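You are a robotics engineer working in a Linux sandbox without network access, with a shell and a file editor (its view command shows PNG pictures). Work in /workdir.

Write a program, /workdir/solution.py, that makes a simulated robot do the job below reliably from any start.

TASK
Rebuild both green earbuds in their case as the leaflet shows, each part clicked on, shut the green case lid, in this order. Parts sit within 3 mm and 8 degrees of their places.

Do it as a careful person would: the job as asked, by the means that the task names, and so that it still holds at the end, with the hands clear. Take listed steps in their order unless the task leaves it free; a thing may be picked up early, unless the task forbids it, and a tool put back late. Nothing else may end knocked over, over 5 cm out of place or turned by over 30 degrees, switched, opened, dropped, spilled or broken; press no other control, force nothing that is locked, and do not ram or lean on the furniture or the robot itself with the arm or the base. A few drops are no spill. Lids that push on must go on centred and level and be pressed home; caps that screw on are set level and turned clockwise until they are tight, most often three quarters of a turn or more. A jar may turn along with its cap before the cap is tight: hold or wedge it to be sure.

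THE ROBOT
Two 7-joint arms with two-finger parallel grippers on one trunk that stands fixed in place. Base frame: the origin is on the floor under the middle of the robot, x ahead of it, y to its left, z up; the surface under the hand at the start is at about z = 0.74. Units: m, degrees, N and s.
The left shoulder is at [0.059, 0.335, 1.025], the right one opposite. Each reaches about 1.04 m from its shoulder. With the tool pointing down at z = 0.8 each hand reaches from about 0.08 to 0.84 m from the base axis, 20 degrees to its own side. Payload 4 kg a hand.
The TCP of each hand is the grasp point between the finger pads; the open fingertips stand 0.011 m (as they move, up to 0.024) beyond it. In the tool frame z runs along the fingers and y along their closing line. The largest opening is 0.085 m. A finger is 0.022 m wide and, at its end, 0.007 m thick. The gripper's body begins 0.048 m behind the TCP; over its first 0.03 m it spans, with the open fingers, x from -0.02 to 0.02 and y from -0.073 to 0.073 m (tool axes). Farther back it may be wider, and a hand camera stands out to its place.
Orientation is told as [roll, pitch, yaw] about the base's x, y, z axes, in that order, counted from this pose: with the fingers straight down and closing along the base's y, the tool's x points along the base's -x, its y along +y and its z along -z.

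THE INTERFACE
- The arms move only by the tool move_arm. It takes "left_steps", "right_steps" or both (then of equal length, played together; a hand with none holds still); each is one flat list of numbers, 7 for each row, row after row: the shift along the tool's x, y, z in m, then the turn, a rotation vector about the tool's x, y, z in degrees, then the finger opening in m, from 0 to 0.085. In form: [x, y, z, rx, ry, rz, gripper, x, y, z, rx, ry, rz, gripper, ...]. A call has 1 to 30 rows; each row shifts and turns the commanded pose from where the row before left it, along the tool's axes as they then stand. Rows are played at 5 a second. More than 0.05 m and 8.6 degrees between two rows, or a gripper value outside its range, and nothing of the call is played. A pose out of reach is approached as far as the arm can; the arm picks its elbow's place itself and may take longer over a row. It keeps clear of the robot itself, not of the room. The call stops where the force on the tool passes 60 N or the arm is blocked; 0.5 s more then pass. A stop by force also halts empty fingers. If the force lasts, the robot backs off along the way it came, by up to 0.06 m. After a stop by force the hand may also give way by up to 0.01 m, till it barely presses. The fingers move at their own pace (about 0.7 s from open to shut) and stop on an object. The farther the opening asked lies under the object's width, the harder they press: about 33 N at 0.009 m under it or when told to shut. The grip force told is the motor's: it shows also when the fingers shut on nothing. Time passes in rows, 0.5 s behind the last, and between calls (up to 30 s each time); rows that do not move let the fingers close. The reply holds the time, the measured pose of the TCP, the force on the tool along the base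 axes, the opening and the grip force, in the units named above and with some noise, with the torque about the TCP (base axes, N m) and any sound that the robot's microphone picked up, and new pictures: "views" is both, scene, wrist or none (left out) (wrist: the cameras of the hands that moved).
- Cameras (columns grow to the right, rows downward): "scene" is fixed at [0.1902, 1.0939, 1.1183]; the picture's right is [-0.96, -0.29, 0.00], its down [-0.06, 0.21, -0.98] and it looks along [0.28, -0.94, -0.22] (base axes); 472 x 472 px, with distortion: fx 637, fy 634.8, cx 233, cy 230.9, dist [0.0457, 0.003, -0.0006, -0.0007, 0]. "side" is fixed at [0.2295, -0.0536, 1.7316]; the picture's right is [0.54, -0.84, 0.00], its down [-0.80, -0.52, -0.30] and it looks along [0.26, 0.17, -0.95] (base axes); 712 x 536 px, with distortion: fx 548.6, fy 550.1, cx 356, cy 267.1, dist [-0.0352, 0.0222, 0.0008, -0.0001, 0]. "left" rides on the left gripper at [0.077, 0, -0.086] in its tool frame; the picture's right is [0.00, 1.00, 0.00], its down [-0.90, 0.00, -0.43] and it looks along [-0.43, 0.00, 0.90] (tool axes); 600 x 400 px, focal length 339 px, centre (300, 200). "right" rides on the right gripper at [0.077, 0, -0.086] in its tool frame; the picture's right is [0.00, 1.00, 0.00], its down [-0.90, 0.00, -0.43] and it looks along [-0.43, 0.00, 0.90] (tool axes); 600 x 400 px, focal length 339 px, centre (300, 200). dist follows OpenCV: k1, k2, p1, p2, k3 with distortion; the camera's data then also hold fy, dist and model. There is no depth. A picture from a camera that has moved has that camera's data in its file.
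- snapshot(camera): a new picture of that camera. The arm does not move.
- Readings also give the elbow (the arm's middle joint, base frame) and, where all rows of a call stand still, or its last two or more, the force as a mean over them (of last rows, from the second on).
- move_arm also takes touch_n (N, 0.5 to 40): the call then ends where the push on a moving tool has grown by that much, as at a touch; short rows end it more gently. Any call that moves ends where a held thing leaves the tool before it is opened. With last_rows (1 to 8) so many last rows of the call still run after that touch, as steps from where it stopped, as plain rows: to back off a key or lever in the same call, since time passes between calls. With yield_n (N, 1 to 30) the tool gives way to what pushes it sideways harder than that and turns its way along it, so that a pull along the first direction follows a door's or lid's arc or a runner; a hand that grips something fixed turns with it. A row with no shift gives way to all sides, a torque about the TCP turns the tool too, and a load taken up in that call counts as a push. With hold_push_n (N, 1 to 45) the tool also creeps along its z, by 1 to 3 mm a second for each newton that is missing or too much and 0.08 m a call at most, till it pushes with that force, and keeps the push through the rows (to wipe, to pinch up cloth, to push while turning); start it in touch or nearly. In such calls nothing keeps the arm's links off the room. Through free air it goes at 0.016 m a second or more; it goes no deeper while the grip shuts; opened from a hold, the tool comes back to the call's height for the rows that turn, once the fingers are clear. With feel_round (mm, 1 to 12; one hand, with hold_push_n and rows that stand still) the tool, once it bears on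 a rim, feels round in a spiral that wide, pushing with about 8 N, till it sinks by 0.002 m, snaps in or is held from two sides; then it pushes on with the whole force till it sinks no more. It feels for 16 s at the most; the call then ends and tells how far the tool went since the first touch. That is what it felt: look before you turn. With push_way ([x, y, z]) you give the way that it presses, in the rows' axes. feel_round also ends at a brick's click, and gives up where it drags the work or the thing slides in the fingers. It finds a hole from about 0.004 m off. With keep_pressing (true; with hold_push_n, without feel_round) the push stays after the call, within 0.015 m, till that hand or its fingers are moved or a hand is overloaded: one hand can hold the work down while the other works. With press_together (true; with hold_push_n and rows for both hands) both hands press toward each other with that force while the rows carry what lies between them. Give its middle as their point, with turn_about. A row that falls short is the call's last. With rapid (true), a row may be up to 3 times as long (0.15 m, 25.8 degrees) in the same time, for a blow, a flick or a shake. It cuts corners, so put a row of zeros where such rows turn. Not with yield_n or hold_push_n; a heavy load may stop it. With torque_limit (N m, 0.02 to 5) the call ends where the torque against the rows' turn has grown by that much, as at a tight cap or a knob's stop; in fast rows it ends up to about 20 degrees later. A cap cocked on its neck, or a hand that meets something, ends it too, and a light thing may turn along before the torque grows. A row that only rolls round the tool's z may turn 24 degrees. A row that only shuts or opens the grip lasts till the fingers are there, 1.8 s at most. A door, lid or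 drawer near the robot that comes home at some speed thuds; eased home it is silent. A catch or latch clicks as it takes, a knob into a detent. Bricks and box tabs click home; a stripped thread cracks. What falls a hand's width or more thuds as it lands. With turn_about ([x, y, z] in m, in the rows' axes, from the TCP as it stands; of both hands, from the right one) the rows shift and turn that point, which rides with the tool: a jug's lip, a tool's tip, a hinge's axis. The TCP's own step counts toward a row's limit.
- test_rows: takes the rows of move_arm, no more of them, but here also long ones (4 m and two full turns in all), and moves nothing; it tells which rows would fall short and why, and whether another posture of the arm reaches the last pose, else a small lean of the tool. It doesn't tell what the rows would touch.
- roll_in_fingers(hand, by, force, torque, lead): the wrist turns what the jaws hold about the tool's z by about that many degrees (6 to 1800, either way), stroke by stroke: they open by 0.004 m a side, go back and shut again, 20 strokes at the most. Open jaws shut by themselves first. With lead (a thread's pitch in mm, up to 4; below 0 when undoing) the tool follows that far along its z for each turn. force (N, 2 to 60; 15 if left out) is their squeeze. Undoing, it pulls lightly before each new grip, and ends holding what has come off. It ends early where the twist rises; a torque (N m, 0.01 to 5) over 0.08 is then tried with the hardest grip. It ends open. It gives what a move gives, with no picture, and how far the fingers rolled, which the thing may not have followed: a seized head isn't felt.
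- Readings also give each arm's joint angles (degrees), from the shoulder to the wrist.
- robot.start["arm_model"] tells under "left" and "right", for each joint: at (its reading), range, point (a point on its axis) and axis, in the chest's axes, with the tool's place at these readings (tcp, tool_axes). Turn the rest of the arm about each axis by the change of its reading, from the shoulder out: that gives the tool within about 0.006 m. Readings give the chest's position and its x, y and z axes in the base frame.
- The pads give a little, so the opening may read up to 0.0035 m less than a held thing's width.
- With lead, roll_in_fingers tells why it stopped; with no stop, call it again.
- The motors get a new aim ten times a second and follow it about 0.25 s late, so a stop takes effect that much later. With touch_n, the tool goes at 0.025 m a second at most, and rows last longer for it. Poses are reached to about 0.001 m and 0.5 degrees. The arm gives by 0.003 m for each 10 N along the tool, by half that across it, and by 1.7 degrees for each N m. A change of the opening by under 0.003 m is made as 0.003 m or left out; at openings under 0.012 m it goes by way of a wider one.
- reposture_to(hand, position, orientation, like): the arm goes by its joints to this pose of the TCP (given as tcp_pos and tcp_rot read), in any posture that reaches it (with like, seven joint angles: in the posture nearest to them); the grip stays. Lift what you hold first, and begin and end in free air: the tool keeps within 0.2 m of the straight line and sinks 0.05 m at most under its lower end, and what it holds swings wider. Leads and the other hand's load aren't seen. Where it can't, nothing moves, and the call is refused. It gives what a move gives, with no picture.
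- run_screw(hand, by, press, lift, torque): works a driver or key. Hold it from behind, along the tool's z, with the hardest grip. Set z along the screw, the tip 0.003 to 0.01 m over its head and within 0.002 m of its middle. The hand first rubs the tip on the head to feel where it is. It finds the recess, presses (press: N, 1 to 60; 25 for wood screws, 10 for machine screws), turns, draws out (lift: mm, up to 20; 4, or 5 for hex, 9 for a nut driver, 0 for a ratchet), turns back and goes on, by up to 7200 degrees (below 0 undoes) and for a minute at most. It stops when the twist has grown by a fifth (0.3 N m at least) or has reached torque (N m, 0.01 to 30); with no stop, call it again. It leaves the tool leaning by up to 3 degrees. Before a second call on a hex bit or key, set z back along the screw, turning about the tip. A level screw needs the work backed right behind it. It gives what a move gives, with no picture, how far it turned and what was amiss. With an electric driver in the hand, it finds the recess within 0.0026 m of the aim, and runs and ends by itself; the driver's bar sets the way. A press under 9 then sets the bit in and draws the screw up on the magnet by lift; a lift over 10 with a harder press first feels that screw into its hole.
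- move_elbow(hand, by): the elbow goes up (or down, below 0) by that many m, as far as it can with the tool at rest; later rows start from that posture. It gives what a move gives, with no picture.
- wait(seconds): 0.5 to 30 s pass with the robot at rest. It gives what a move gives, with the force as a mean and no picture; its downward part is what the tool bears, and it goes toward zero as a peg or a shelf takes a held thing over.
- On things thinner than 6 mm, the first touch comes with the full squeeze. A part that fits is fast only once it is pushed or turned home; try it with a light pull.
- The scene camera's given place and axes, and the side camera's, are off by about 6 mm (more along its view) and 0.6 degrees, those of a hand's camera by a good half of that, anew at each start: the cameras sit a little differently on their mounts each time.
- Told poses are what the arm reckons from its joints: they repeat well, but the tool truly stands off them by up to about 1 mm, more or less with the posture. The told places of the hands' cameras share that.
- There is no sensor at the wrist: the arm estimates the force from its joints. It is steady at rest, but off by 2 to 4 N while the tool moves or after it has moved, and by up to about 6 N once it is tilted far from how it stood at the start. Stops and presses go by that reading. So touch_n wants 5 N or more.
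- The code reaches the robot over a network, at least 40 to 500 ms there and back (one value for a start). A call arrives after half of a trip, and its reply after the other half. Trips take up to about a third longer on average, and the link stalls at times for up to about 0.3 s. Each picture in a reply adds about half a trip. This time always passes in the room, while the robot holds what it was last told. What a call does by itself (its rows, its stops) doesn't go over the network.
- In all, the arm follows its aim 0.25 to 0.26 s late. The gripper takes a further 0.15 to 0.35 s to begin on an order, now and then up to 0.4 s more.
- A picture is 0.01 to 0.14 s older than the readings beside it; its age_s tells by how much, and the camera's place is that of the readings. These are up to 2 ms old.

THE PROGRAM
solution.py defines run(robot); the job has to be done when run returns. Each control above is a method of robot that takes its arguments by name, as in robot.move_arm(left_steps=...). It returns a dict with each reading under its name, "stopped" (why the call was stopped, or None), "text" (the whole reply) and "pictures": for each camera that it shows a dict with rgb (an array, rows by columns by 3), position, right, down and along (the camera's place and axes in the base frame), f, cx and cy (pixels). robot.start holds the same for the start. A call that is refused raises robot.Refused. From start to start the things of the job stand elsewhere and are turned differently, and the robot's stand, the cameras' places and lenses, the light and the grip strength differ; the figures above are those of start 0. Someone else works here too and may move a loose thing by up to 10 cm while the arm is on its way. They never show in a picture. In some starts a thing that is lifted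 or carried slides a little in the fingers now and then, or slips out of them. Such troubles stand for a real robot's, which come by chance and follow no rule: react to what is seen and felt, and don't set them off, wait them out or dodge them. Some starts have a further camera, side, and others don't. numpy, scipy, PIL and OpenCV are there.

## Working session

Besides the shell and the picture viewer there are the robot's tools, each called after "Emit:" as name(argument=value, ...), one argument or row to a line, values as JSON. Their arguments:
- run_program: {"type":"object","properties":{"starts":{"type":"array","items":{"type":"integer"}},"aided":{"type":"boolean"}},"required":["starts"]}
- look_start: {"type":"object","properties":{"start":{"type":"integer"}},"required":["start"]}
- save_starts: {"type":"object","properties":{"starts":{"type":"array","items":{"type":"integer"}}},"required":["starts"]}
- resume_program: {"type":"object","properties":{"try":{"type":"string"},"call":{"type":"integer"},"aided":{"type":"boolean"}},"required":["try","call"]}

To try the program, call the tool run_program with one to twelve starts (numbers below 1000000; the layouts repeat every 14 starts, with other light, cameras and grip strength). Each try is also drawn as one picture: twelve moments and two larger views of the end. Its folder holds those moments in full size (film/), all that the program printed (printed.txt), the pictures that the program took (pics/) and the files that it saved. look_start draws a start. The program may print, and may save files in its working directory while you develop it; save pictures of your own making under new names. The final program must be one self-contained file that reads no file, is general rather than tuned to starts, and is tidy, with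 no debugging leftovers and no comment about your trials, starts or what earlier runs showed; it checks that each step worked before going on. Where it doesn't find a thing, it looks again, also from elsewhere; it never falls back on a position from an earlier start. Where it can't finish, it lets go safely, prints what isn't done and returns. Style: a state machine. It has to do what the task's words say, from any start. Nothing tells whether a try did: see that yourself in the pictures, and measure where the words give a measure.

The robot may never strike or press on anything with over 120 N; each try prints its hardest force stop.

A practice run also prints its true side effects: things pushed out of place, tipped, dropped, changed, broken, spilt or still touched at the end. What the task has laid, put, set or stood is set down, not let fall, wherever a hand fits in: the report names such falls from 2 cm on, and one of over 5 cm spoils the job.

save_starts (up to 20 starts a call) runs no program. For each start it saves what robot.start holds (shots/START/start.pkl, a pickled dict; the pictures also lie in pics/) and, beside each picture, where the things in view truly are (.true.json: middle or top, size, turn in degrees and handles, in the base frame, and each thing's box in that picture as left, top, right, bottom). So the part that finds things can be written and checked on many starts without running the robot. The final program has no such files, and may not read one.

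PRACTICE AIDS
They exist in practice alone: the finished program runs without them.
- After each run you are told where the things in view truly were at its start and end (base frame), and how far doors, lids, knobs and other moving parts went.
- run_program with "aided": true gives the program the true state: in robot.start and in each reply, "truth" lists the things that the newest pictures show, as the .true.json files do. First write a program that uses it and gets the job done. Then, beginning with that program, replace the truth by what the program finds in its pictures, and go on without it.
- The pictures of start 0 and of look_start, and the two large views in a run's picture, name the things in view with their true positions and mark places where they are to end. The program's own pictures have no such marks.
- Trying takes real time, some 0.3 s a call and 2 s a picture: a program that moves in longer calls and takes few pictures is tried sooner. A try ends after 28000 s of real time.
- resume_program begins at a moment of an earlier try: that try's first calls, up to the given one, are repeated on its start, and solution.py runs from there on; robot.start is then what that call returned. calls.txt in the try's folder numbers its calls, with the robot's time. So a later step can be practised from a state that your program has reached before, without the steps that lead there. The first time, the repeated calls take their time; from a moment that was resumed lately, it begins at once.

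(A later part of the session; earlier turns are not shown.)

```bash
cd /workdir && ls && wc -l src/*.py && cat src/a_hand.py src/b_things.py
```

```text
dev
pics
runs
shots
solution.py
src
start0
v
  214 src/a_hand.py
  204 src/b_things.py
  443 src/c_see.py
  244 src/d_plan.py
  388 src/e_job.py
 1493 total
"""Rebuilds two earbuds in their case, step by step as on the leaflet, and shuts the lid.

Lengths are in mm and angles in degrees. A pose of a hand is (x, y, z, yaw, pitch): the point
between the shut fingertips, the turn about the vertical and the lean about the closing line.
"""
from collections import namedtuple
from functools import lru_cache
from itertools import product

import cv2
import numpy as np
from scipy.ndimage import gaussian_filter1d
from scipy.optimize import least_squares, minimize
from scipy.spatial import ConvexHull
from scipy.spatial.transform import Rotation

# ---------------------------------------------------------------------------------- the hands

TIP = 24.6                  # shut fingertips beyond the TCP
PAD_HALF, PAD_THICK = 11.0, 6.6
WIDE_OPEN = 85.0
SHOULDER = np.array([59.0, 335.0, 1025.0])
WRIST_BEHIND, ARM_REACH = 335.0, (300.0, 722.0)
USUAL_POSTURE = [-10.0, 30.0, -45.0, 83.0, 21.0, 75.0, 145.0]
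YAW_RANGE = (-20.0, 285.0)  # of the left hand; the right one mirrors it
UP = np.array([0.0, 0.0, 1.0])
STILL = [0.0] * 6


class Setback(Exception):
    """A step did not go as meant; the text tells what was seen or felt."""


def spin(axis, degrees):
    return Rotation.from_euler(axis, degrees, degrees=True).as_matrix()


def unit(vectors):
    return vectors / np.maximum(np.linalg.norm(vectors, axis=-1, keepdims=True), 1e-9)


def wrap(degrees, period=360.0):
    return (degrees + period / 2) % period - period / 2


def attitude(yaw, pitch=0.0):
    """The tool's axes. A negative pitch lowers the side that bears the camera."""
    c, s = np.cos(np.radians(yaw)), np.sin(np.radians(yaw))
    a, b = np.cos(np.radians(pitch)), np.sin(np.radians(pitch))
    return np.array([[-c * a, -s, -c * b], [-s * a, c, -s * b], [b, 0.0, -a]])


def turn_between(axes, new_axes):
    return Rotation.from_matrix(axes.T @ new_axes).as_rotvec(degrees=True)


def pose_at(point, yaw, pitch=0.0):
    return np.array([*point, yaw, pitch], float)


def shifted(pose, by):
    return pose + [*by, 0.0, 0.0]


def at_least(pose, height):
    return shifted(pose, max(0.0, height - pose[2]) * UP)


def drawn_back(opening):
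    """How far the fingertips fall back along their arc at this opening."""
    return 57.15 - np.sqrt(57.15 ** 2 - (opening / 2 - 5.8) ** 2)


def between(start, end, step, turn=8.2):
    """Evenly spaced poses after start, up to end, that one row each can reach."""
    span = end - start
    count = int(max(np.linalg.norm(span[:3]) / step, (abs(span[3]) + abs(span[4])) / turn)) + 1
    return [start + span * i / count for i in range(1, count + 1)]


class Hand:
    def __init__(self, robot, side):
        self.robot, self.side = robot, side
        self.sign = 1 if side == 'left' else -1
        self.shoulder = SHOULDER * [1, self.sign, 1]
        self.asked = WIDE_OPEN
        self.sounds = ''
        self.sunk = 0.0     # how far the aim lies under the fingertips while they bear on something
        self.read(robot.start)
        picture = robot.start['pictures'][side]
        self.told_lens_axes = self.axes.T @ picture_axes(picture)
        self.lens_axes = self.told_lens_axes
        self.lens_place = self.axes.T @ (1000 * np.array(picture['position']) - self.pose[:3])

    def read(self, reply):
        self.reply = reply
        self.axes = spin('xyz', reply[self.side + '_tcp_rot']) @ attitude(0)
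        self.tcp = 1000 * np.array(reply[self.side + '_tcp_pos'])
        yaw = np.degrees(np.arctan2(-self.axes[0, 1], self.axes[1, 1]))
        pitch = np.degrees(np.arctan2(self.axes[2, 0], -self.axes[2, 2]))
        self.pose = pose_at(self.tcp + TIP * self.axes[:, 2], self.own_yaw(yaw), pitch)
        self.push = reply[self.side + '_wrist_force'][2]
        self.opening = 1000 * reply[self.side + '_opening']
        self.squeeze = reply[self.side + '_grip_force']
        self.sounds += str(reply.get('heard') or '') + ' '

    def own_yaw(self, yaw):
        """The same heading, counted along the wrist's range."""
        middle = self.sign * np.mean(YAW_RANGE)
        return middle + wrap(yaw - middle)

    def reaches(self, pose):
        wrist = pose[:3] - WRIST_BEHIND * attitude(*pose[3:])[:, 2]
        return (YAW_RANGE[0] <= self.sign * pose[3] <= YAW_RANGE[1]
                and ARM_REACH[0] < np.linalg.norm(wrist - self.shoulder) < ARM_REACH[1])

    def can(self, poses):
        """Asks the robot whether the arm would get through these poses."""
        rows = [row for row in self.rows(poses, 400.0, 80.0) if row is not STILL]
        return len(rows) <= 30 and 'every row is in reach' in self.robot.test_rows(**self.steps(rows))['text']

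    def rows(self, poses, step, turn=8.2):
        """Rows through the poses, with a rest at each so that no corner is cut."""
        rows, last, tcp, axes = [], self.pose, self.tcp, self.axes
        for goal in poses:
            for last in between(last, goal, step, turn):
                new_axes = attitude(*last[3:])
                new_tcp = last[:3] - TIP * new_axes[:, 2]
                rows.append([*(axes.T @ (new_tcp - tcp)), *turn_between(axes, new_axes)])
                tcp, axes = new_tcp, new_axes
            rows.append(STILL)
        return rows

    def steps(self, rows):
        flat = [(*np.divide(row[:3], 1000), *row[3:], self.asked / 1000) for row in rows]
        return {self.side + '_steps': [float(value) for row in flat for value in row]}

    def play(self, rows, **options):
        """Plays the rows; tells whether they ran to their end."""
        for first in range(0, len(rows), 30):
            self.read(self.robot.move_arm(**self.steps(rows[first:first + 30]), **options))
            if self.reply['stopped']:
                return False
        return True

    def go(self, *poses, step=36.0):
        self.ease()
        if not self.play(self.rows(poses, step)):
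            raise Setback(self.reply['stopped'])
        if np.linalg.norm((self.pose - poses[-1])[:3]) > 5:
            raise Setback(f'the {self.side} arm fell short')

    def settle(self, pose, across=0.35, along=0.35):
        """Comes at the pose again and again: each arrival scatters, and tiny steps are lost."""
        self.ease()
        if np.abs(pose - self.pose).max() > 1.5:
            self.go(pose, step=12.0)
        for attempt in range(12):
            miss = pose - self.pose
            if np.hypot(*miss[:2]) < across and abs(miss[2]) < along and np.abs(miss[3:]).max() < 0.6:
                return
            turn = turn_between(self.axes, attitude(*pose[3:]))
            gain = max(0.35, 0.8 / (attempt + 1)) if np.abs(miss[:3]).max() < 0.8 else 0.9
            rise = self.axes.T @ (2.5 * UP)
            if not self.play([[*(rise + gain * self.axes.T @ miss[:3]), *(gain * turn)], [*-rise, 0, 0, 0], STILL]):
                raise Setback(self.reply['stopped'])

    def sink(self, depth, rows=1, **options):
        """Lowers the aim, whether or not the fingers can follow; tells whether it got there."""
        aim = self.pose[2] - self.sunk - depth
        ran = self.play([[*(self.axes.T @ (-depth / rows * UP)), 0, 0, 0]] * rows + [STILL] * 2, **options)
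        self.sunk = (self.pose[2] - aim) * ran
        return ran

    def touch(self, gap):
        """Goes down onto what is expected that far below, and bears on it lightly."""
        self.ease()
        bottom = self.pose[2] - gap - 6
        for _ in range(3):
            depth = self.pose[2] - bottom
            if self.sunk < 0.6 and depth > 2:
                self.sink(depth, int(depth), touch_n=6)
                self.sink(1.3 - self.sunk)

    def press(self, force):
        """Bears down harder step by step, until something snaps or the force is reached."""
        for _ in range(int(force / 2) + 3):
            if 'snap' in self.sounds or self.push > force:
                break
            self.sink(1.6)

    def ease(self):
        """Takes the aim back up to where the fingers are."""
        if self.sunk > 0.5:
            self.sink(-self.sunk)
        self.sunk = 0.0

    def holds(self):
        return self.squeeze > 2.0 and self.opening > 1.5

    def jaws(self, opening):
        self.asked = opening
        self.play([STILL])
        self.play([STILL] * 2)

    def picture(self):
        self.play([STILL], views='wrist')
        return self.reply['pictures'][self.side]


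def picture_axes(picture):
    axes = np.array([picture['right'], picture['down'], picture['along']]).T
    return Rotation.from_matrix(axes).as_matrix()



# ------------------------------------------------------------------------------------ the things

BENCH = 740.0
MAT_TOP, RIM_TOP = BENCH + 4.0, BENCH + 13.0
MAT_SIZE = np.array([180.0, 380.0])
CASE_ON_MAT = np.array([15.0, 0.0, 0.0])
CASE_SIZE, CASE_CORNER = np.array([58.4, 62.2]), 13.0
HINGE = np.array([30.0, 0.0, 13.0])
LID_DEPTH, LID_OPEN = 22.0, 106.0
WELLS = (13.5, -13.5)
HEAD_X, STEM_X = -11.3, 11.0

GREEN, GOLD, BLUE, PALE, DARK, LIGHT, GREY = range(7)
STEEL, FOIL = 7, 8          # these look pale and light only where they face up
GRAIN = 0.7


def spread(low, high, gap):
    count = max(1, int(round((high - low) / gap)))
    return low + (np.arange(count) + 0.5) * (high - low) / count


def rounded_outline(size, corner, gap):
    """Points round a rectangle with rounded corners, about its middle."""
    angles = np.radians(np.linspace(0, 90, 12))
    arcs = []
    for quarter in range(4):
        ways = np.c_[np.cos(angles + quarter * np.pi / 2), np.sin(angles + quarter * np.pi / 2)]
        arcs.append(np.sign(ways.sum(0)) * (size / 2 - corner) + corner * ways)
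    ring = np.vstack(arcs + arcs[:1])[:4 * len(angles) + 1]
    lengths = np.r_[0, np.cumsum(np.linalg.norm(np.diff(ring, axis=0), axis=1))]
    ticks = spread(0, lengths[-1], gap)
    return np.c_[np.interp(ticks, lengths, ring[:, 0]), np.interp(ticks, lengths, ring[:, 1])]


def raised(outline, *heights):
    return np.vstack([np.c_[outline, np.full(len(outline), height)] for height in heights])


def solid(core, profile, x=0.0):
    """Patches (place, normal times area, colour) of a rectangle with a profile swept round it.

    The profile goes up the outside in steps of (overhang, height, colour from there on).
    """
    core = np.array(core, float)
    face = np.array(list(product(*[spread(-s / 2, s / 2, GRAIN) for s in core])))
    patches = [(*place, z, 0, 0, side * np.prod(core) / len(face), colour)
               for side, (_, z, colour) in ((-1, profile[0]), (1, profile[-1])) for place in face]
    for (r0, z0, colour), (r1, z1, _) in zip(profile, profile[1:]):
        shares = spread(0, 1, GRAIN / np.hypot(r1 - r0, z1 - z0))
        for share in shares:
            r, z = r0 + share * (r1 - r0), z0 + share * (z1 - z0)
            ring = rounded_outline(core + 2 * r, r, GRAIN)
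            steps = (np.roll(ring, -1, 0) - np.roll(ring, 1, 0)) / (2 * len(shares))
            patches += [(*place, z, dy * (z1 - z0), -dx * (z1 - z0), np.hypot(dx, dy) * (r0 - r1), colour)
                        for place, (dx, dy) in zip(ring, steps)]
    return np.array(patches) + [x, 0, 0, 0, 0, 0, 0]


def block(size, colour, x=0.0, z=0.0):
    return solid(size[:2], [(0, z, colour), (0, z + size[2], colour)], x)


def plate(size, x, y, height):
    """Points all over a level rectangle."""
    return raised(np.array(list(product(*[spread(-s / 2, s / 2, GRAIN) for s in size]))) + [x, y], height)


def fixture_points():
    """The tops of the two nests, the six rests and the case's bed, in the mat's frame."""
    nest = np.vstack([rounded_outline(np.array(size) + wall, corner, 0.5) + [x, 0] for wall in (-0.7, 0.7)
                      for size, corner, x in (((21.0, 21.0), 10.0, 0.0), ((26.6, 11.8), 0.1, 22.1))])
    nest = nest[(np.abs(nest[:, 0] - 10) > 3) | (np.abs(nest[:, 1]) > 5)]
    tops = [plate((68, 70), *CASE_ON_MAT[:2], 9.0)]
    for side in (-1, 1):
        tops += [raised(nest + [0, side * 66], 7.0)] + [plate((5.8, 15), x, side * 112, 11.0) for x in (-57.5, -18.5, 19.3)]
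    return np.vstack(tops)


MAT_RING = raised(rounded_outline(MAT_SIZE, 1.0, 6.0), MAT_TOP - BENCH)
CASE_RING = raised(rounded_outline(CASE_SIZE, CASE_CORNER, 1.5), RIM_TOP - BENCH)
PRINTS = [plate((12, 60), -77, 0, 4.0)] + [plate((6, 6), x, y, 4.5) for x in (-79.5, 79.5) for y in (-180, 180)]


def body_shape():
    stem = solid((21.0, 5.6), [(0, 0, GREEN), (1.4, 0, GREEN), (2.2, 2, GREEN), (2.2, 4.2, GREEN), (0, 4.2, GREEN)], -0.9)
    head = solid((0, 0), [(0, 0, GREEN), (8.3, 0, GREEN), (9.1, 2, GREEN), (9.1, 5.5, GREEN), (0, 5.5, GREEN)], HEAD_X - STEM_X)
    return np.vstack([stem, head])


def battery_shape():
    pieces = [block((14.8, 5.8, 4.1), STEEL)]
    for side in (-1, 1):
        pieces += [block((2.4, 5.8, 4.1), GOLD, side * 8.6), block((0.5, 5.8, 4.1), STEEL, side * 10.05)]
    patches = np.vstack(pieces)
    patches[patches[:, 5] < 0, 6] = STEEL
    return patches[(np.abs(patches[:, 3]) < 0.3) | (np.abs(patches[:, 0]) > 10.2)]


def board_shape():
    plate = block((20.5, 5.9, 1.6), BLUE)
    fitted = [(0.0, (4.9, 4.9, 0.6), GREY)]
    for side in (-1, 1):
        fitted += [(side * 4.95, (2.2, 3.1, 0.7), LIGHT), (side * 8.5, (1.8, 4.1, 0.6), FOIL)]
    pieces = []
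    for x, size, colour in fitted:
        piece = block(size, colour, x, 1.6)
        pieces.append(piece[piece[:, 5] > 0])
        covered = (np.abs(plate[:, :2] - [x, 0]) < np.divide(size[:2], 2)).all(1) & (plate[:, 5] > 0)
        plate = plate[~covered]
    return np.vstack([plate] + pieces)


def stem_lid_shape():
    return solid((20.2, 5.3), [(0, 0, GREEN), (1.5, 0, GREEN), (2, 1.5, GREEN), (2, 5, GREEN), (1.3, 5.8, GREEN), (0, 6, GREEN)])


def speaker_shape():
    return solid((0, 0), [(0, 0, STEEL), (6.1, 0, STEEL), (6.1, 6.3, STEEL), (5.1, 6.3, GOLD), (0, 6.3, GOLD)])


def dome_shape():
    return solid((0, 0), [(0, 0, GREEN), (8.9, 0, GREEN), (8.9, 2.2, GREEN), (8.5, 5.7, GREEN), (6.9, 8.7, GREEN),
                          (4.4, 10.7, GREEN), (2.8, 11.3, GREY), (2.8, 12.5, GREY), (0, 12.5, GREY)])


def ear_tip_shape():
    return solid((0, 0), [(0, 0, DARK), (2.6, 0, PALE), (5.3, 0, PALE), (6.2, 2.7, PALE), (5.9, 5, PALE), (4.8, 6.8, PALE),
                          (3.0, 8.1, PALE), (1.8, 8.5, DARK), (0, 8.5, DARK)])


class Kind:
    """A sort of part. Its origin lies under the spot where it is gripped, its x runs along it."""

    def __init__(self, name, patches, symmetry, rolls, seat, recipe):
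        self.name, self.symmetry, self.rolls, self.seat, self.recipe = name, symmetry, rolls, seat, recipe
        self.points = patches[:, :3].astype(np.float32)
        self.normals = patches[:, 3:6].astype(np.float32)
        colours = patches[:, 6].astype(int)
        self.metal = colours >= STEEL
        self.colours = np.select([colours == STEEL, colours == FOIL], [PALE, LIGHT], colours)
        self.mark = GREEN if GREEN in colours else BLUE if BLUE in colours else LIGHT
        self.hull = self.points[ConvexHull(self.points).vertices]
        self.middle = (self.hull.min(0) + self.hull.max(0)) / 2
        self.size = np.ptp(self.hull, axis=0)
        self.round = symmetry == 0
        self.handle = self.points[:, 0] > -12.8


# How a part is held to go in: the openings before, on and after it, the height of the fingertips
# over its foot, the lean of the tool, and the force with which it is pushed in while still held.
Recipe = namedtuple('Recipe', 'opening squeeze release lift pitch push')

BODY = Kind('earbud body', body_shape(), 360, (0,), (STEM_X, 9), Recipe(20, 6.5, 19, 1.1, 0, 4))
BATTERY = Kind('stick battery', battery_shape(), 180, (0, 90, 180), (STEM_X, 11), Recipe(13, 4.2, 14, 0, 0, 5))
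BOARD = Kind('stem board', board_shape(), 180, (0, 90, 180), (STEM_X, 15), Recipe(13, 4.0, 14, 0, -18, 6))
STEM_LID = Kind('stem lid', stem_lid_shape(), 180, (0, 90), (STEM_X, 13), Recipe(18, 6.5, 21, 1.3, 0, 13))
SPEAKER = Kind('speaker', speaker_shape(), 0, (0, 90, 180), (HEAD_X, 12), Recipe(22, 9, 20, 3.0, 0, 9))
DOME = Kind('dome', dome_shape(), 0, (0, 120), (HEAD_X, 14), Recipe(28, 14, 23.5, 3.3, 0, 13))
EAR_TIP = Kind('ear tip', ear_tip_shape(), 0, (0, 123, 180), (HEAD_X, 23), Recipe(22, 8, 20, 2.0, 0, 10))
LEAFLET_ORDER = (BODY, BATTERY, BOARD, STEM_LID, SPEAKER, DOME, EAR_TIP)


class Frame(namedtuple('Frame', 'place axes')):
    def out(self, points):
        return np.asarray(points) @ self.axes.T + self.place

    def into(self, points):
        return (np.asarray(points) - self.place) @ self.axes

    def carrying(self, other):
        """Where the other frame is, given in this one."""
        return Frame(self.out(other.place), self.axes @ other.axes)

    def seeing(self, other):
        """The other frame, given in this one."""
        return Frame(self.into(other.place), self.axes.T @ other.axes)

    @property
    def yaw(self):
        return np.degrees(np.arctan2(self.axes[1, 0], self.axes[0, 0]))

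    @property
    def tilt(self):
        return np.degrees(np.arccos(np.clip(self.axes[2, 2], -1, 1)))


def tool_at(pose):
    return Frame(pose[:3], attitude(*pose[3:]))


def on_bench(x, y, yaw):
    return Frame(np.array([x, y, BENCH]), spin('z', yaw))


def open_lid_points():
    """The walls of the open lid, in the case's frame."""
    shut = raised(rounded_outline(CASE_SIZE, CASE_CORNER, 1.0), *(HINGE[2] + np.arange(LID_DEPTH + 1)))
    return (shut - HINGE) @ spin('y', LID_OPEN).T + HINGE


LID = open_lid_points()
```

```bash
cd /workdir && cat src/e_job.py
```

```text
# --------------------------------------------------------------------------------------- the job

PARK = np.array([350.0, 450.0, 975.0])
SURVEY = [(x, y, 260) for y in (110, -110, -330) for x in (-270, -140, -10)]
WIDER_SURVEY = SURVEY + [(x, y, 300) for y in (230, 40, -40, -230, -400) for x in (-200, -60, 60)]
MOST_SETBACKS, MOST_MOVES, MOST_SEARCHES = 9, 8, 4


class Job:
    """The state machine. Each state is a method that does one step, checks it and returns the next."""

    def __init__(self, robot):
        self.robot = robot
        self.hands = [Hand(robot, 'left'), Hand(robot, 'right')]
        self.hand = self.hands[0]
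        self.steps = list(product(LEAFLET_ORDER, WELLS))
        self.bench = None
        self.part, self.upright = None, False
        self.planned = self.grip = self.release = None
        self.mats = {}
        self.lid_shut = False
        self.setbacks = self.moves = self.searches = 0
        self.chance = np.random.default_rng(0)

    def run(self):
        state = self.wake
        while state:
            try:
                state = state()
            except (Setback, self.robot.Refused) as setback:
                print(f'{state.__name__}: {setback}')
                self.setbacks += 1
                state = self.recover if self.setbacks <= MOST_SETBACKS else self.finish if state != self.finish else None
        for kind, well in self.steps:
            print(f"Not done: the {kind.name} of the {'left' if well > 0 else 'right'} earbud.")
        print('Both earbuds are built and the lid is shut.' if self.lid_shut else 'Not done: shutting the lid.')

    # ------------------------------------------------------------------------------ moving about

    def route(self, hand, start, goal, opening, grip=None):
        cloud = hand_points(opening)
        if grip:
            cloud = np.vstack([cloud, grip.held.out(self.part.kind.hull)])
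        return find_route(hand, start, goal, cloud, self.bench.relief(without=grip and self.part), self.bench.case)

    def travel(self, goal, opening=None):
        """Goes up, across and down to the goal, if there is a way that the arm can take."""
        hand = self.hand
        route = self.route(hand, hand.pose, goal, opening or hand.opening, self.grip)
        if not (route and hand.can(route + [goal])):
            return False
        if route[0][2] > hand.pose[2] + 1:
            hand.go(route[0], step=15.0)
        if opening is not None and opening != hand.asked:
            hand.jaws(opening)
        hand.go(*route[1:], goal)
        return True

    def reach(self, goal, opening=None):
        if not self.travel(goal, opening):
            raise Setback(f'the {self.hand.side} hand has no clear way')

    def park(self):
        goal = pose_at(PARK * [1, self.hand.sign, 1], 0)
        if not (self.bench and self.travel(goal)):
            self.hand.go(at_least(self.hand.pose, BENCH + 100), goal)

    def take_over(self, hand):
        if hand is not self.hand:
            self.park()
            self.hand = hand
        if hand in self.mats:
            self.bench.mat = self.mats[hand]

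    def look(self):
        return Shot(self.hand).sort_colours(self.bench)

    def gate(self, well, pitch=0.0):
        return pose_at(self.bench.case.out(GATE + [0, well, 0]), self.bench.case.yaw, pitch)

    # ------------------------------------------------------------------------------ getting ready

    def wake(self):
        """Brings each arm into the posture that leaves its wrist the most room."""
        for hand in self.hands:
            if hand.reply[hand.side + '_joint angles'][1] < 0:
                hand.read(self.robot.reposture_to(hand=hand.side, position=list(hand.tcp / 1000), orientation=[0, 0, 0],
                                                  like=USUAL_POSTURE))
        return self.find_mat

    def find_mat(self):
        patches = [red_patch(Shot(hand)) for hand in self.hands]
        guesses = [np.vstack(found).mean(0) for found in [[patch for patch in patches if patch is not None]] if found]
        guesses += [np.array(place, float) for place in product((550, 400, 700), (0, 250, -250))]
        self.hand = self.hands[1]
        for guess in guesses:
            for _ in range(3):
                self.take_over(self.hands[int(guess[1] < -150)])
                pose = lens_over(self.hand, np.array([guess[0] - 125, guess[1], BENCH + 350]))
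                if pose is None:
                    break
                self.hand.go(pose)
                patch = red_patch(Shot(self.hand))
                if patch is None:
                    break
                middle, size, angle = cv2.minAreaRect(patch)
                guess = np.array(middle)
                if np.abs(np.sort(size) - MAT_SIZE).max() < 20:
                    self.bench = Bench(on_bench(*middle, wrap(angle, 90)))
                    return self.calibrate
        raise Setback('the red mat is nowhere in sight')

    def calibrate(self):
        """Finds each camera's true mount from the fingers in its picture, then measures the mat with it."""
        for hand in sorted(self.hands, key=lambda hand: hand is not self.hand):
            self.take_over(hand)
            case, shots = self.bench.case, []
            hand.go(pose_at(case.out([-90, 80 * hand.sign, 76]), 0))
            for opening in (22, 50, WIDE_OPEN):
                hand.jaws(opening)
                shots.append(Shot(hand))
            mount, share = fit_lens(hand, shots)
            if share < 0.6:
                raise Setback(f'the {hand.side} fingers do not show clearly')
            hand.lens_place, hand.lens_axes = mount
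            shots = []
            for place in ((-125, 110, 240), (-140, 40, 330), (-140, -90, 260)):
                hand.go(lens_over(hand, case.out(np.multiply(place, [1, hand.sign, 1]))))
                shots.append(Shot(hand))
            mat, share = fit_outline(shots, MAT_RING, self.bench.mat, (9, 6, 4, 2, 2), True)
            if share < 0.5:
                raise Setback("the mat's edges do not show clearly")
            self.mats[hand], self.bench = mat, Bench(mat)
        return self.survey

    def survey(self):
        """Looks over the whole bench for parts and for what is in the way; more widely each time."""
        places = [self.bench.case.out(place) for place in (WIDER_SURVEY if self.searches else SURVEY)]
        relief, shots = self.bench.relief(), []
        for hand in sorted(self.hands, key=lambda hand: hand is not self.hand):
            self.take_over(hand)
            for place in places:
                jitter = self.chance.uniform(-25, 25, 3) * (self.searches > 1)
                pose = lens_over(hand, place + jitter, relief)
                if hand.sign * (place[1] - self.bench.case.place[1]) > 0 and pose is not None and self.travel(pose, WIDE_OPEN):
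                    shots.append(self.look())
        self.bench.map_clutter(shots)
        self.bench.loose = find_parts(shots, self.bench)
        return self.choose

    # --------------------------------------------------------------------------- fetching a part

    def choose(self):
        """Picks a part for the next step of the leaflet, and the hand that is to fetch it."""
        if not self.steps:
            return self.shut_lid
        kind, loose = self.steps[0][0], self.bench.loose
        wanted = [step[0] for step in self.steps]
        parts = [part for part in loose if part.kind is kind][:wanted.count(kind)]
        parts = parts or [part for part in loose[::-1] if part.kind.mark == kind.mark
                          and sum(other.kind is part.kind for other in loose) > wanted.count(part.kind)]
        if not parts:
            print(f'No {kind.name} is in sight.')
            self.searches += 1
            return self.survey if self.searches < MOST_SEARCHES else self.finish

        def effort(choice):
            part, hand = choice
            distance = np.linalg.norm((middle_of(part) - hand.shoulder)[:2])
            direct = distance < ARM_REACH[1] - 25 and serves_case(hand, kind, self.bench.case)
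            return distance / 300 + 2 * (not direct) + 0.6 * (hand is not self.hand)

        self.part, hand = min(product(parts, self.hands), key=effort)
        self.take_over(hand)
        return self.study

    def note(self, part):
        """Puts newer knowledge of the chosen part in the place of the old; None if it is gone."""
        self.bench.loose = [part] * bool(part) + [other for other in self.bench.loose if other is not self.part]
        self.part = part

    def study(self):
        """Looks at the chosen part closely from three sides."""
        shots, sights = [], []
        for pose, sight in look_poses(self.hand, self.part, self.bench.relief(without=self.part)):
            if len(shots) < 3 and all(sight @ other < 0.9 for other in sights) and self.travel(pose, WIDE_OPEN):
                shots.append(self.look())
                sights.append(sight)
        if len(shots) < 2:
            self.take_over(self.hands[self.hand is self.hands[0]])
            raise Setback(f'there is no good view of the {self.part.kind.name}')
        part, self.upright = examine(self.part, shots, self.bench)
        if part.score < 5 or part.match < (0.5 if self.upright or part.kind is not BOARD else 0.15):
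            self.note(None)
            raise Setback(f'the {part.kind.name} is no longer where it was seen')
        self.note(part)
        return self.plan if part.kind is self.steps[0][0] else self.choose

    def plan(self):
        """Finds a grip that goes straight into the case, or else one that brings the part into the open."""
        part, (kind, well) = self.part, self.steps[0]
        relief = self.bench.relief(without=part)
        hands = sorted(self.hands, key=lambda hand: hand is not self.hand)
        for hand in hands:
            if self.upright and serves_case(hand, kind, self.bench.case):
                for grip in recipe_grips(hand, part, relief)[:8]:
                    if self.is_workable(grip, self.gate(well, kind.recipe.pitch)):
                        return self.begin(grip, None)
        self.moves += 1
        if self.moves > MOST_MOVES:
            return self.finish
        options = [option for hand in hands for option in moving_grips(hand, part, relief)]
        options.sort(key=lambda option: 0.5 * (option[1].hand is not self.hand) - option[0]
                     + self.chance.normal(0, 0.2 * self.setbacks))
        for _, grip, pitch in options[:60]:
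            for release in release_poses(grip.hand, kind, grip.held, pitch, self.bench, relief)[:5]:
                if self.is_workable(grip, release):
                    return self.begin(grip, release)
        raise Setback(f'no grip fits the {kind.name} where it lies')

    def is_workable(self, grip, goal):
        hand = grip.hand
        there = self.route(hand, hand.pose, grip.pose, grip.opening)
        onward = there and self.route(hand, grip.pose, goal, grip.opening, grip)
        return bool(onward) and hand.can([*there, grip.pose, *onward, goal])

    def begin(self, grip, release):
        if grip.hand is not self.hand:
            self.take_over(grip.hand)
            self.moves += release is None
            return self.study
        self.planned, self.release = grip, release
        return self.grasp

    def grasp(self):
        """Has a last look from just above, goes down round the part, grips and lifts it."""
        hand, grip, part = self.hand, self.planned, self.part
        self.reach(shifted(grip.pose, 16 * UP), grip.opening)
        pose = grip.pose
        if self.upright:
            seen = fit_shifted(part, [self.look().evidence(middle_of(part))])
            shift = seen.frame.place - part.frame.place
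            if seen.match < 0.3 or np.linalg.norm(shift) > 2.5:
                raise Setback(f'the {part.kind.name} has moved')
            pose = shifted(pose, shift / 2)
        hand.settle(shifted(pose, 3.5 * UP), along=0.8)
        if grip.floor is None:
            hand.sink(hand.pose[2] - pose[2], 4, touch_n=6)
        else:
            hand.touch(grip.lift + 3.5)
            level = hand.pose[2] + drawn_back(grip.opening)
            if abs(level - pose[2] + grip.lift + 0.5) > 1.8:
                raise Setback('the fingers did not come down on the floor')
            if grip.lift:
                hand.settle(pose_at([*pose[:2], level + grip.lift], *pose[3:]), across=0.5, along=0.3)
        hand.jaws(grip.squeeze)
        if not hand.holds():
            raise Setback(f'the fingers missed the {part.kind.name}')
        miss = (pose - hand.pose)[:3] @ hand.axes * [1, 0, 1]
        self.grip = grip._replace(held=Frame(grip.held.place + miss, grip.held.axes))
        hand.go(shifted(hand.pose, 12 * UP), step=4.0)
        if not hand.holds():
            raise Setback(f'the {part.kind.name} slipped from the fingers')
        return self.bring if self.release is None else self.set_down

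    def set_down(self):
        """Stands the held part on an open spot."""
        hand, grip = self.hand, self.grip
        self.reach(shifted(self.release, 9 * UP))
        hand.touch(9)
        hand.ease()
        frame = tool_at(hand.pose).carrying(grip.held)
        hand.jaws(grip.opening + 2)
        self.grip = None
        self.note(self.part._replace(frame=frame))
        hand.go(shifted(hand.pose, 22 * UP), step=6.0)
        return self.study

    # ------------------------------------------------------------------------------ putting it in

    def bring(self):
        """Carries the part to the front of the case and checks how it sits in the fingers."""
        hand, (kind, well) = self.hand, self.steps[0]
        pose = showing_pose(hand, kind, self.grip.held, self.bench, self.bench.relief(without=self.part))
        if pose is not None and self.travel(pose):
            slide = slide_in_fingers(self.look(), kind, self.grip.held).mean()
            if not hand.holds() or abs(slide) > 1.8 and self.setbacks < 4:
                raise Setback(f'the {kind.name} has slid in the fingers')
        self.reach(self.gate(well, kind.recipe.pitch))
        return self.insert

    def measure_case(self, well, pitch=0.0):
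        hand, bench = self.hand, self.bench
        place = bench.case.out([-80, well, 0]) - attitude(bench.case.yaw, pitch) @ hand.lens_place
        hand.go(pose_at([*place[:2], BENCH + CARRY + 2], bench.case.yaw, pitch), step=20.0)
        case, share = fit_outline([Shot(hand)], CASE_RING, bench.case, (4, 3, 2, 2), CASE_RING[:, 0] < 20)
        if share < 0.45:
            raise Setback("the case's rim does not show clearly")
        bench.case = case

    def insert(self):
        """Lowers the part into its seat and pushes it in as far as the fingers can follow."""
        hand, (kind, well) = self.hand, self.steps[0]
        self.measure_case(well, kind.recipe.pitch)
        seated = seating_pose(kind, well, self.bench.case, self.grip.held.place)
        hand.go(at_least(seated, hand.pose[2]), shifted(seated, 6 * UP), step=10.0)
        hand.settle(shifted(seated, 6 * UP), across=0.25, along=0.8)
        hand.sounds = ''
        hand.touch(6)
        hand.press(kind.recipe.push)
        hand.ease()
        hand.jaws(kind.recipe.release)
        self.grip = None
        hand.go(at_least(hand.pose, BENCH + CARRY), step=6.0)
        return self.confirm if 'snap' in hand.sounds else self.press_home

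    def press_home(self):
        """Presses on the part with the shut fingers."""
        hand, (kind, well) = self.hand, self.steps[0]
        top = kind.seat[1] + kind.size[2]
        pose = pose_at(self.bench.case.out([kind.seat[0] - 9 * (kind is BODY), well, top]), self.bench.case.yaw)
        hand.jaws(0)
        hand.go(at_least(pose, BENCH + CARRY + 2), shifted(pose, 5 * UP), step=10.0)
        hand.settle(shifted(pose, 5 * UP), across=0.6, along=0.8)
        hand.touch(5)
        hand.press(4 if kind is BODY else 22)
        height = hand.pose[2] - pose[2]
        hand.go(at_least(hand.pose, BENCH + CARRY), step=6.0)
        if 'snap' in hand.sounds or kind is BODY and -1.8 < height < 0.6:
            return self.confirm
        raise Setback(f'the {kind.name} did not go home')

    def confirm(self):
        kind, well = self.steps.pop(0)
        self.note(None)
        self.bench.built.append(Part(kind, self.bench.case.carrying(Frame(np.array([kind.seat[0], well, kind.seat[1]]), np.eye(3))), 0, 0))
        self.hand.go(self.gate(well), step=20.0)
        self.setbacks = self.moves = self.searches = 0
        return self.choose

    def shut_lid(self):
        """Pushes the lid over from behind until its catch clicks."""
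        case = self.bench.case
        behind = lid_pushing_pose(case, LID_OPEN, 14)
        self.take_over(min(self.hands, key=lambda hand: np.linalg.norm(hand.shoulder - behind[:3])))
        hand = self.hand
        self.reach(self.gate(0))
        hand.jaws(0)
        hand.go(at_least(hand.pose, BENCH + 92), at_least(behind, BENCH + 92), behind)
        hand.sounds = ''
        for angle in (LID_OPEN, 90, 75, 60, 45, 30, 20, 10, 5):
            hand.play(hand.rows([lid_pushing_pose(case, angle)], 4.0), touch_n=12)
        hand.touch(8)
        hand.press(10)
        height = hand.pose[2] - RIM_TOP - LID_DEPTH
        hand.go(at_least(hand.pose, BENCH + 92), step=10.0)
        if 'click' not in hand.sounds or abs(height) > 1.5:
            raise Setback('the lid did not click shut')
        self.lid_shut = True
        return self.finish

    # ----------------------------------------------------------------------------- after setbacks

    def recover(self):
        hand = self.hand
        hand.ease()
        if self.grip and hand.holds():
            hand.go(at_least(hand.pose, BENCH + CARRY), step=8.0)
            relief = self.bench.relief(without=self.part)
            self.release = release_poses(hand, self.part.kind, self.grip.held, self.grip.pose[4], self.bench, relief)[0]
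            return self.set_down
        self.grip = None
        if hand.asked < 20:
            hand.jaws(hand.opening + 4)
        hand.go(at_least(hand.pose, BENCH + CARRY), step=8.0)
        if not self.bench:
            return self.wake
        return self.calibrate if len(self.mats) < 2 else self.survey

    def finish(self):
        self.hand.jaws(30)
        self.park()


def run(robot):
    Job(robot).run()
```

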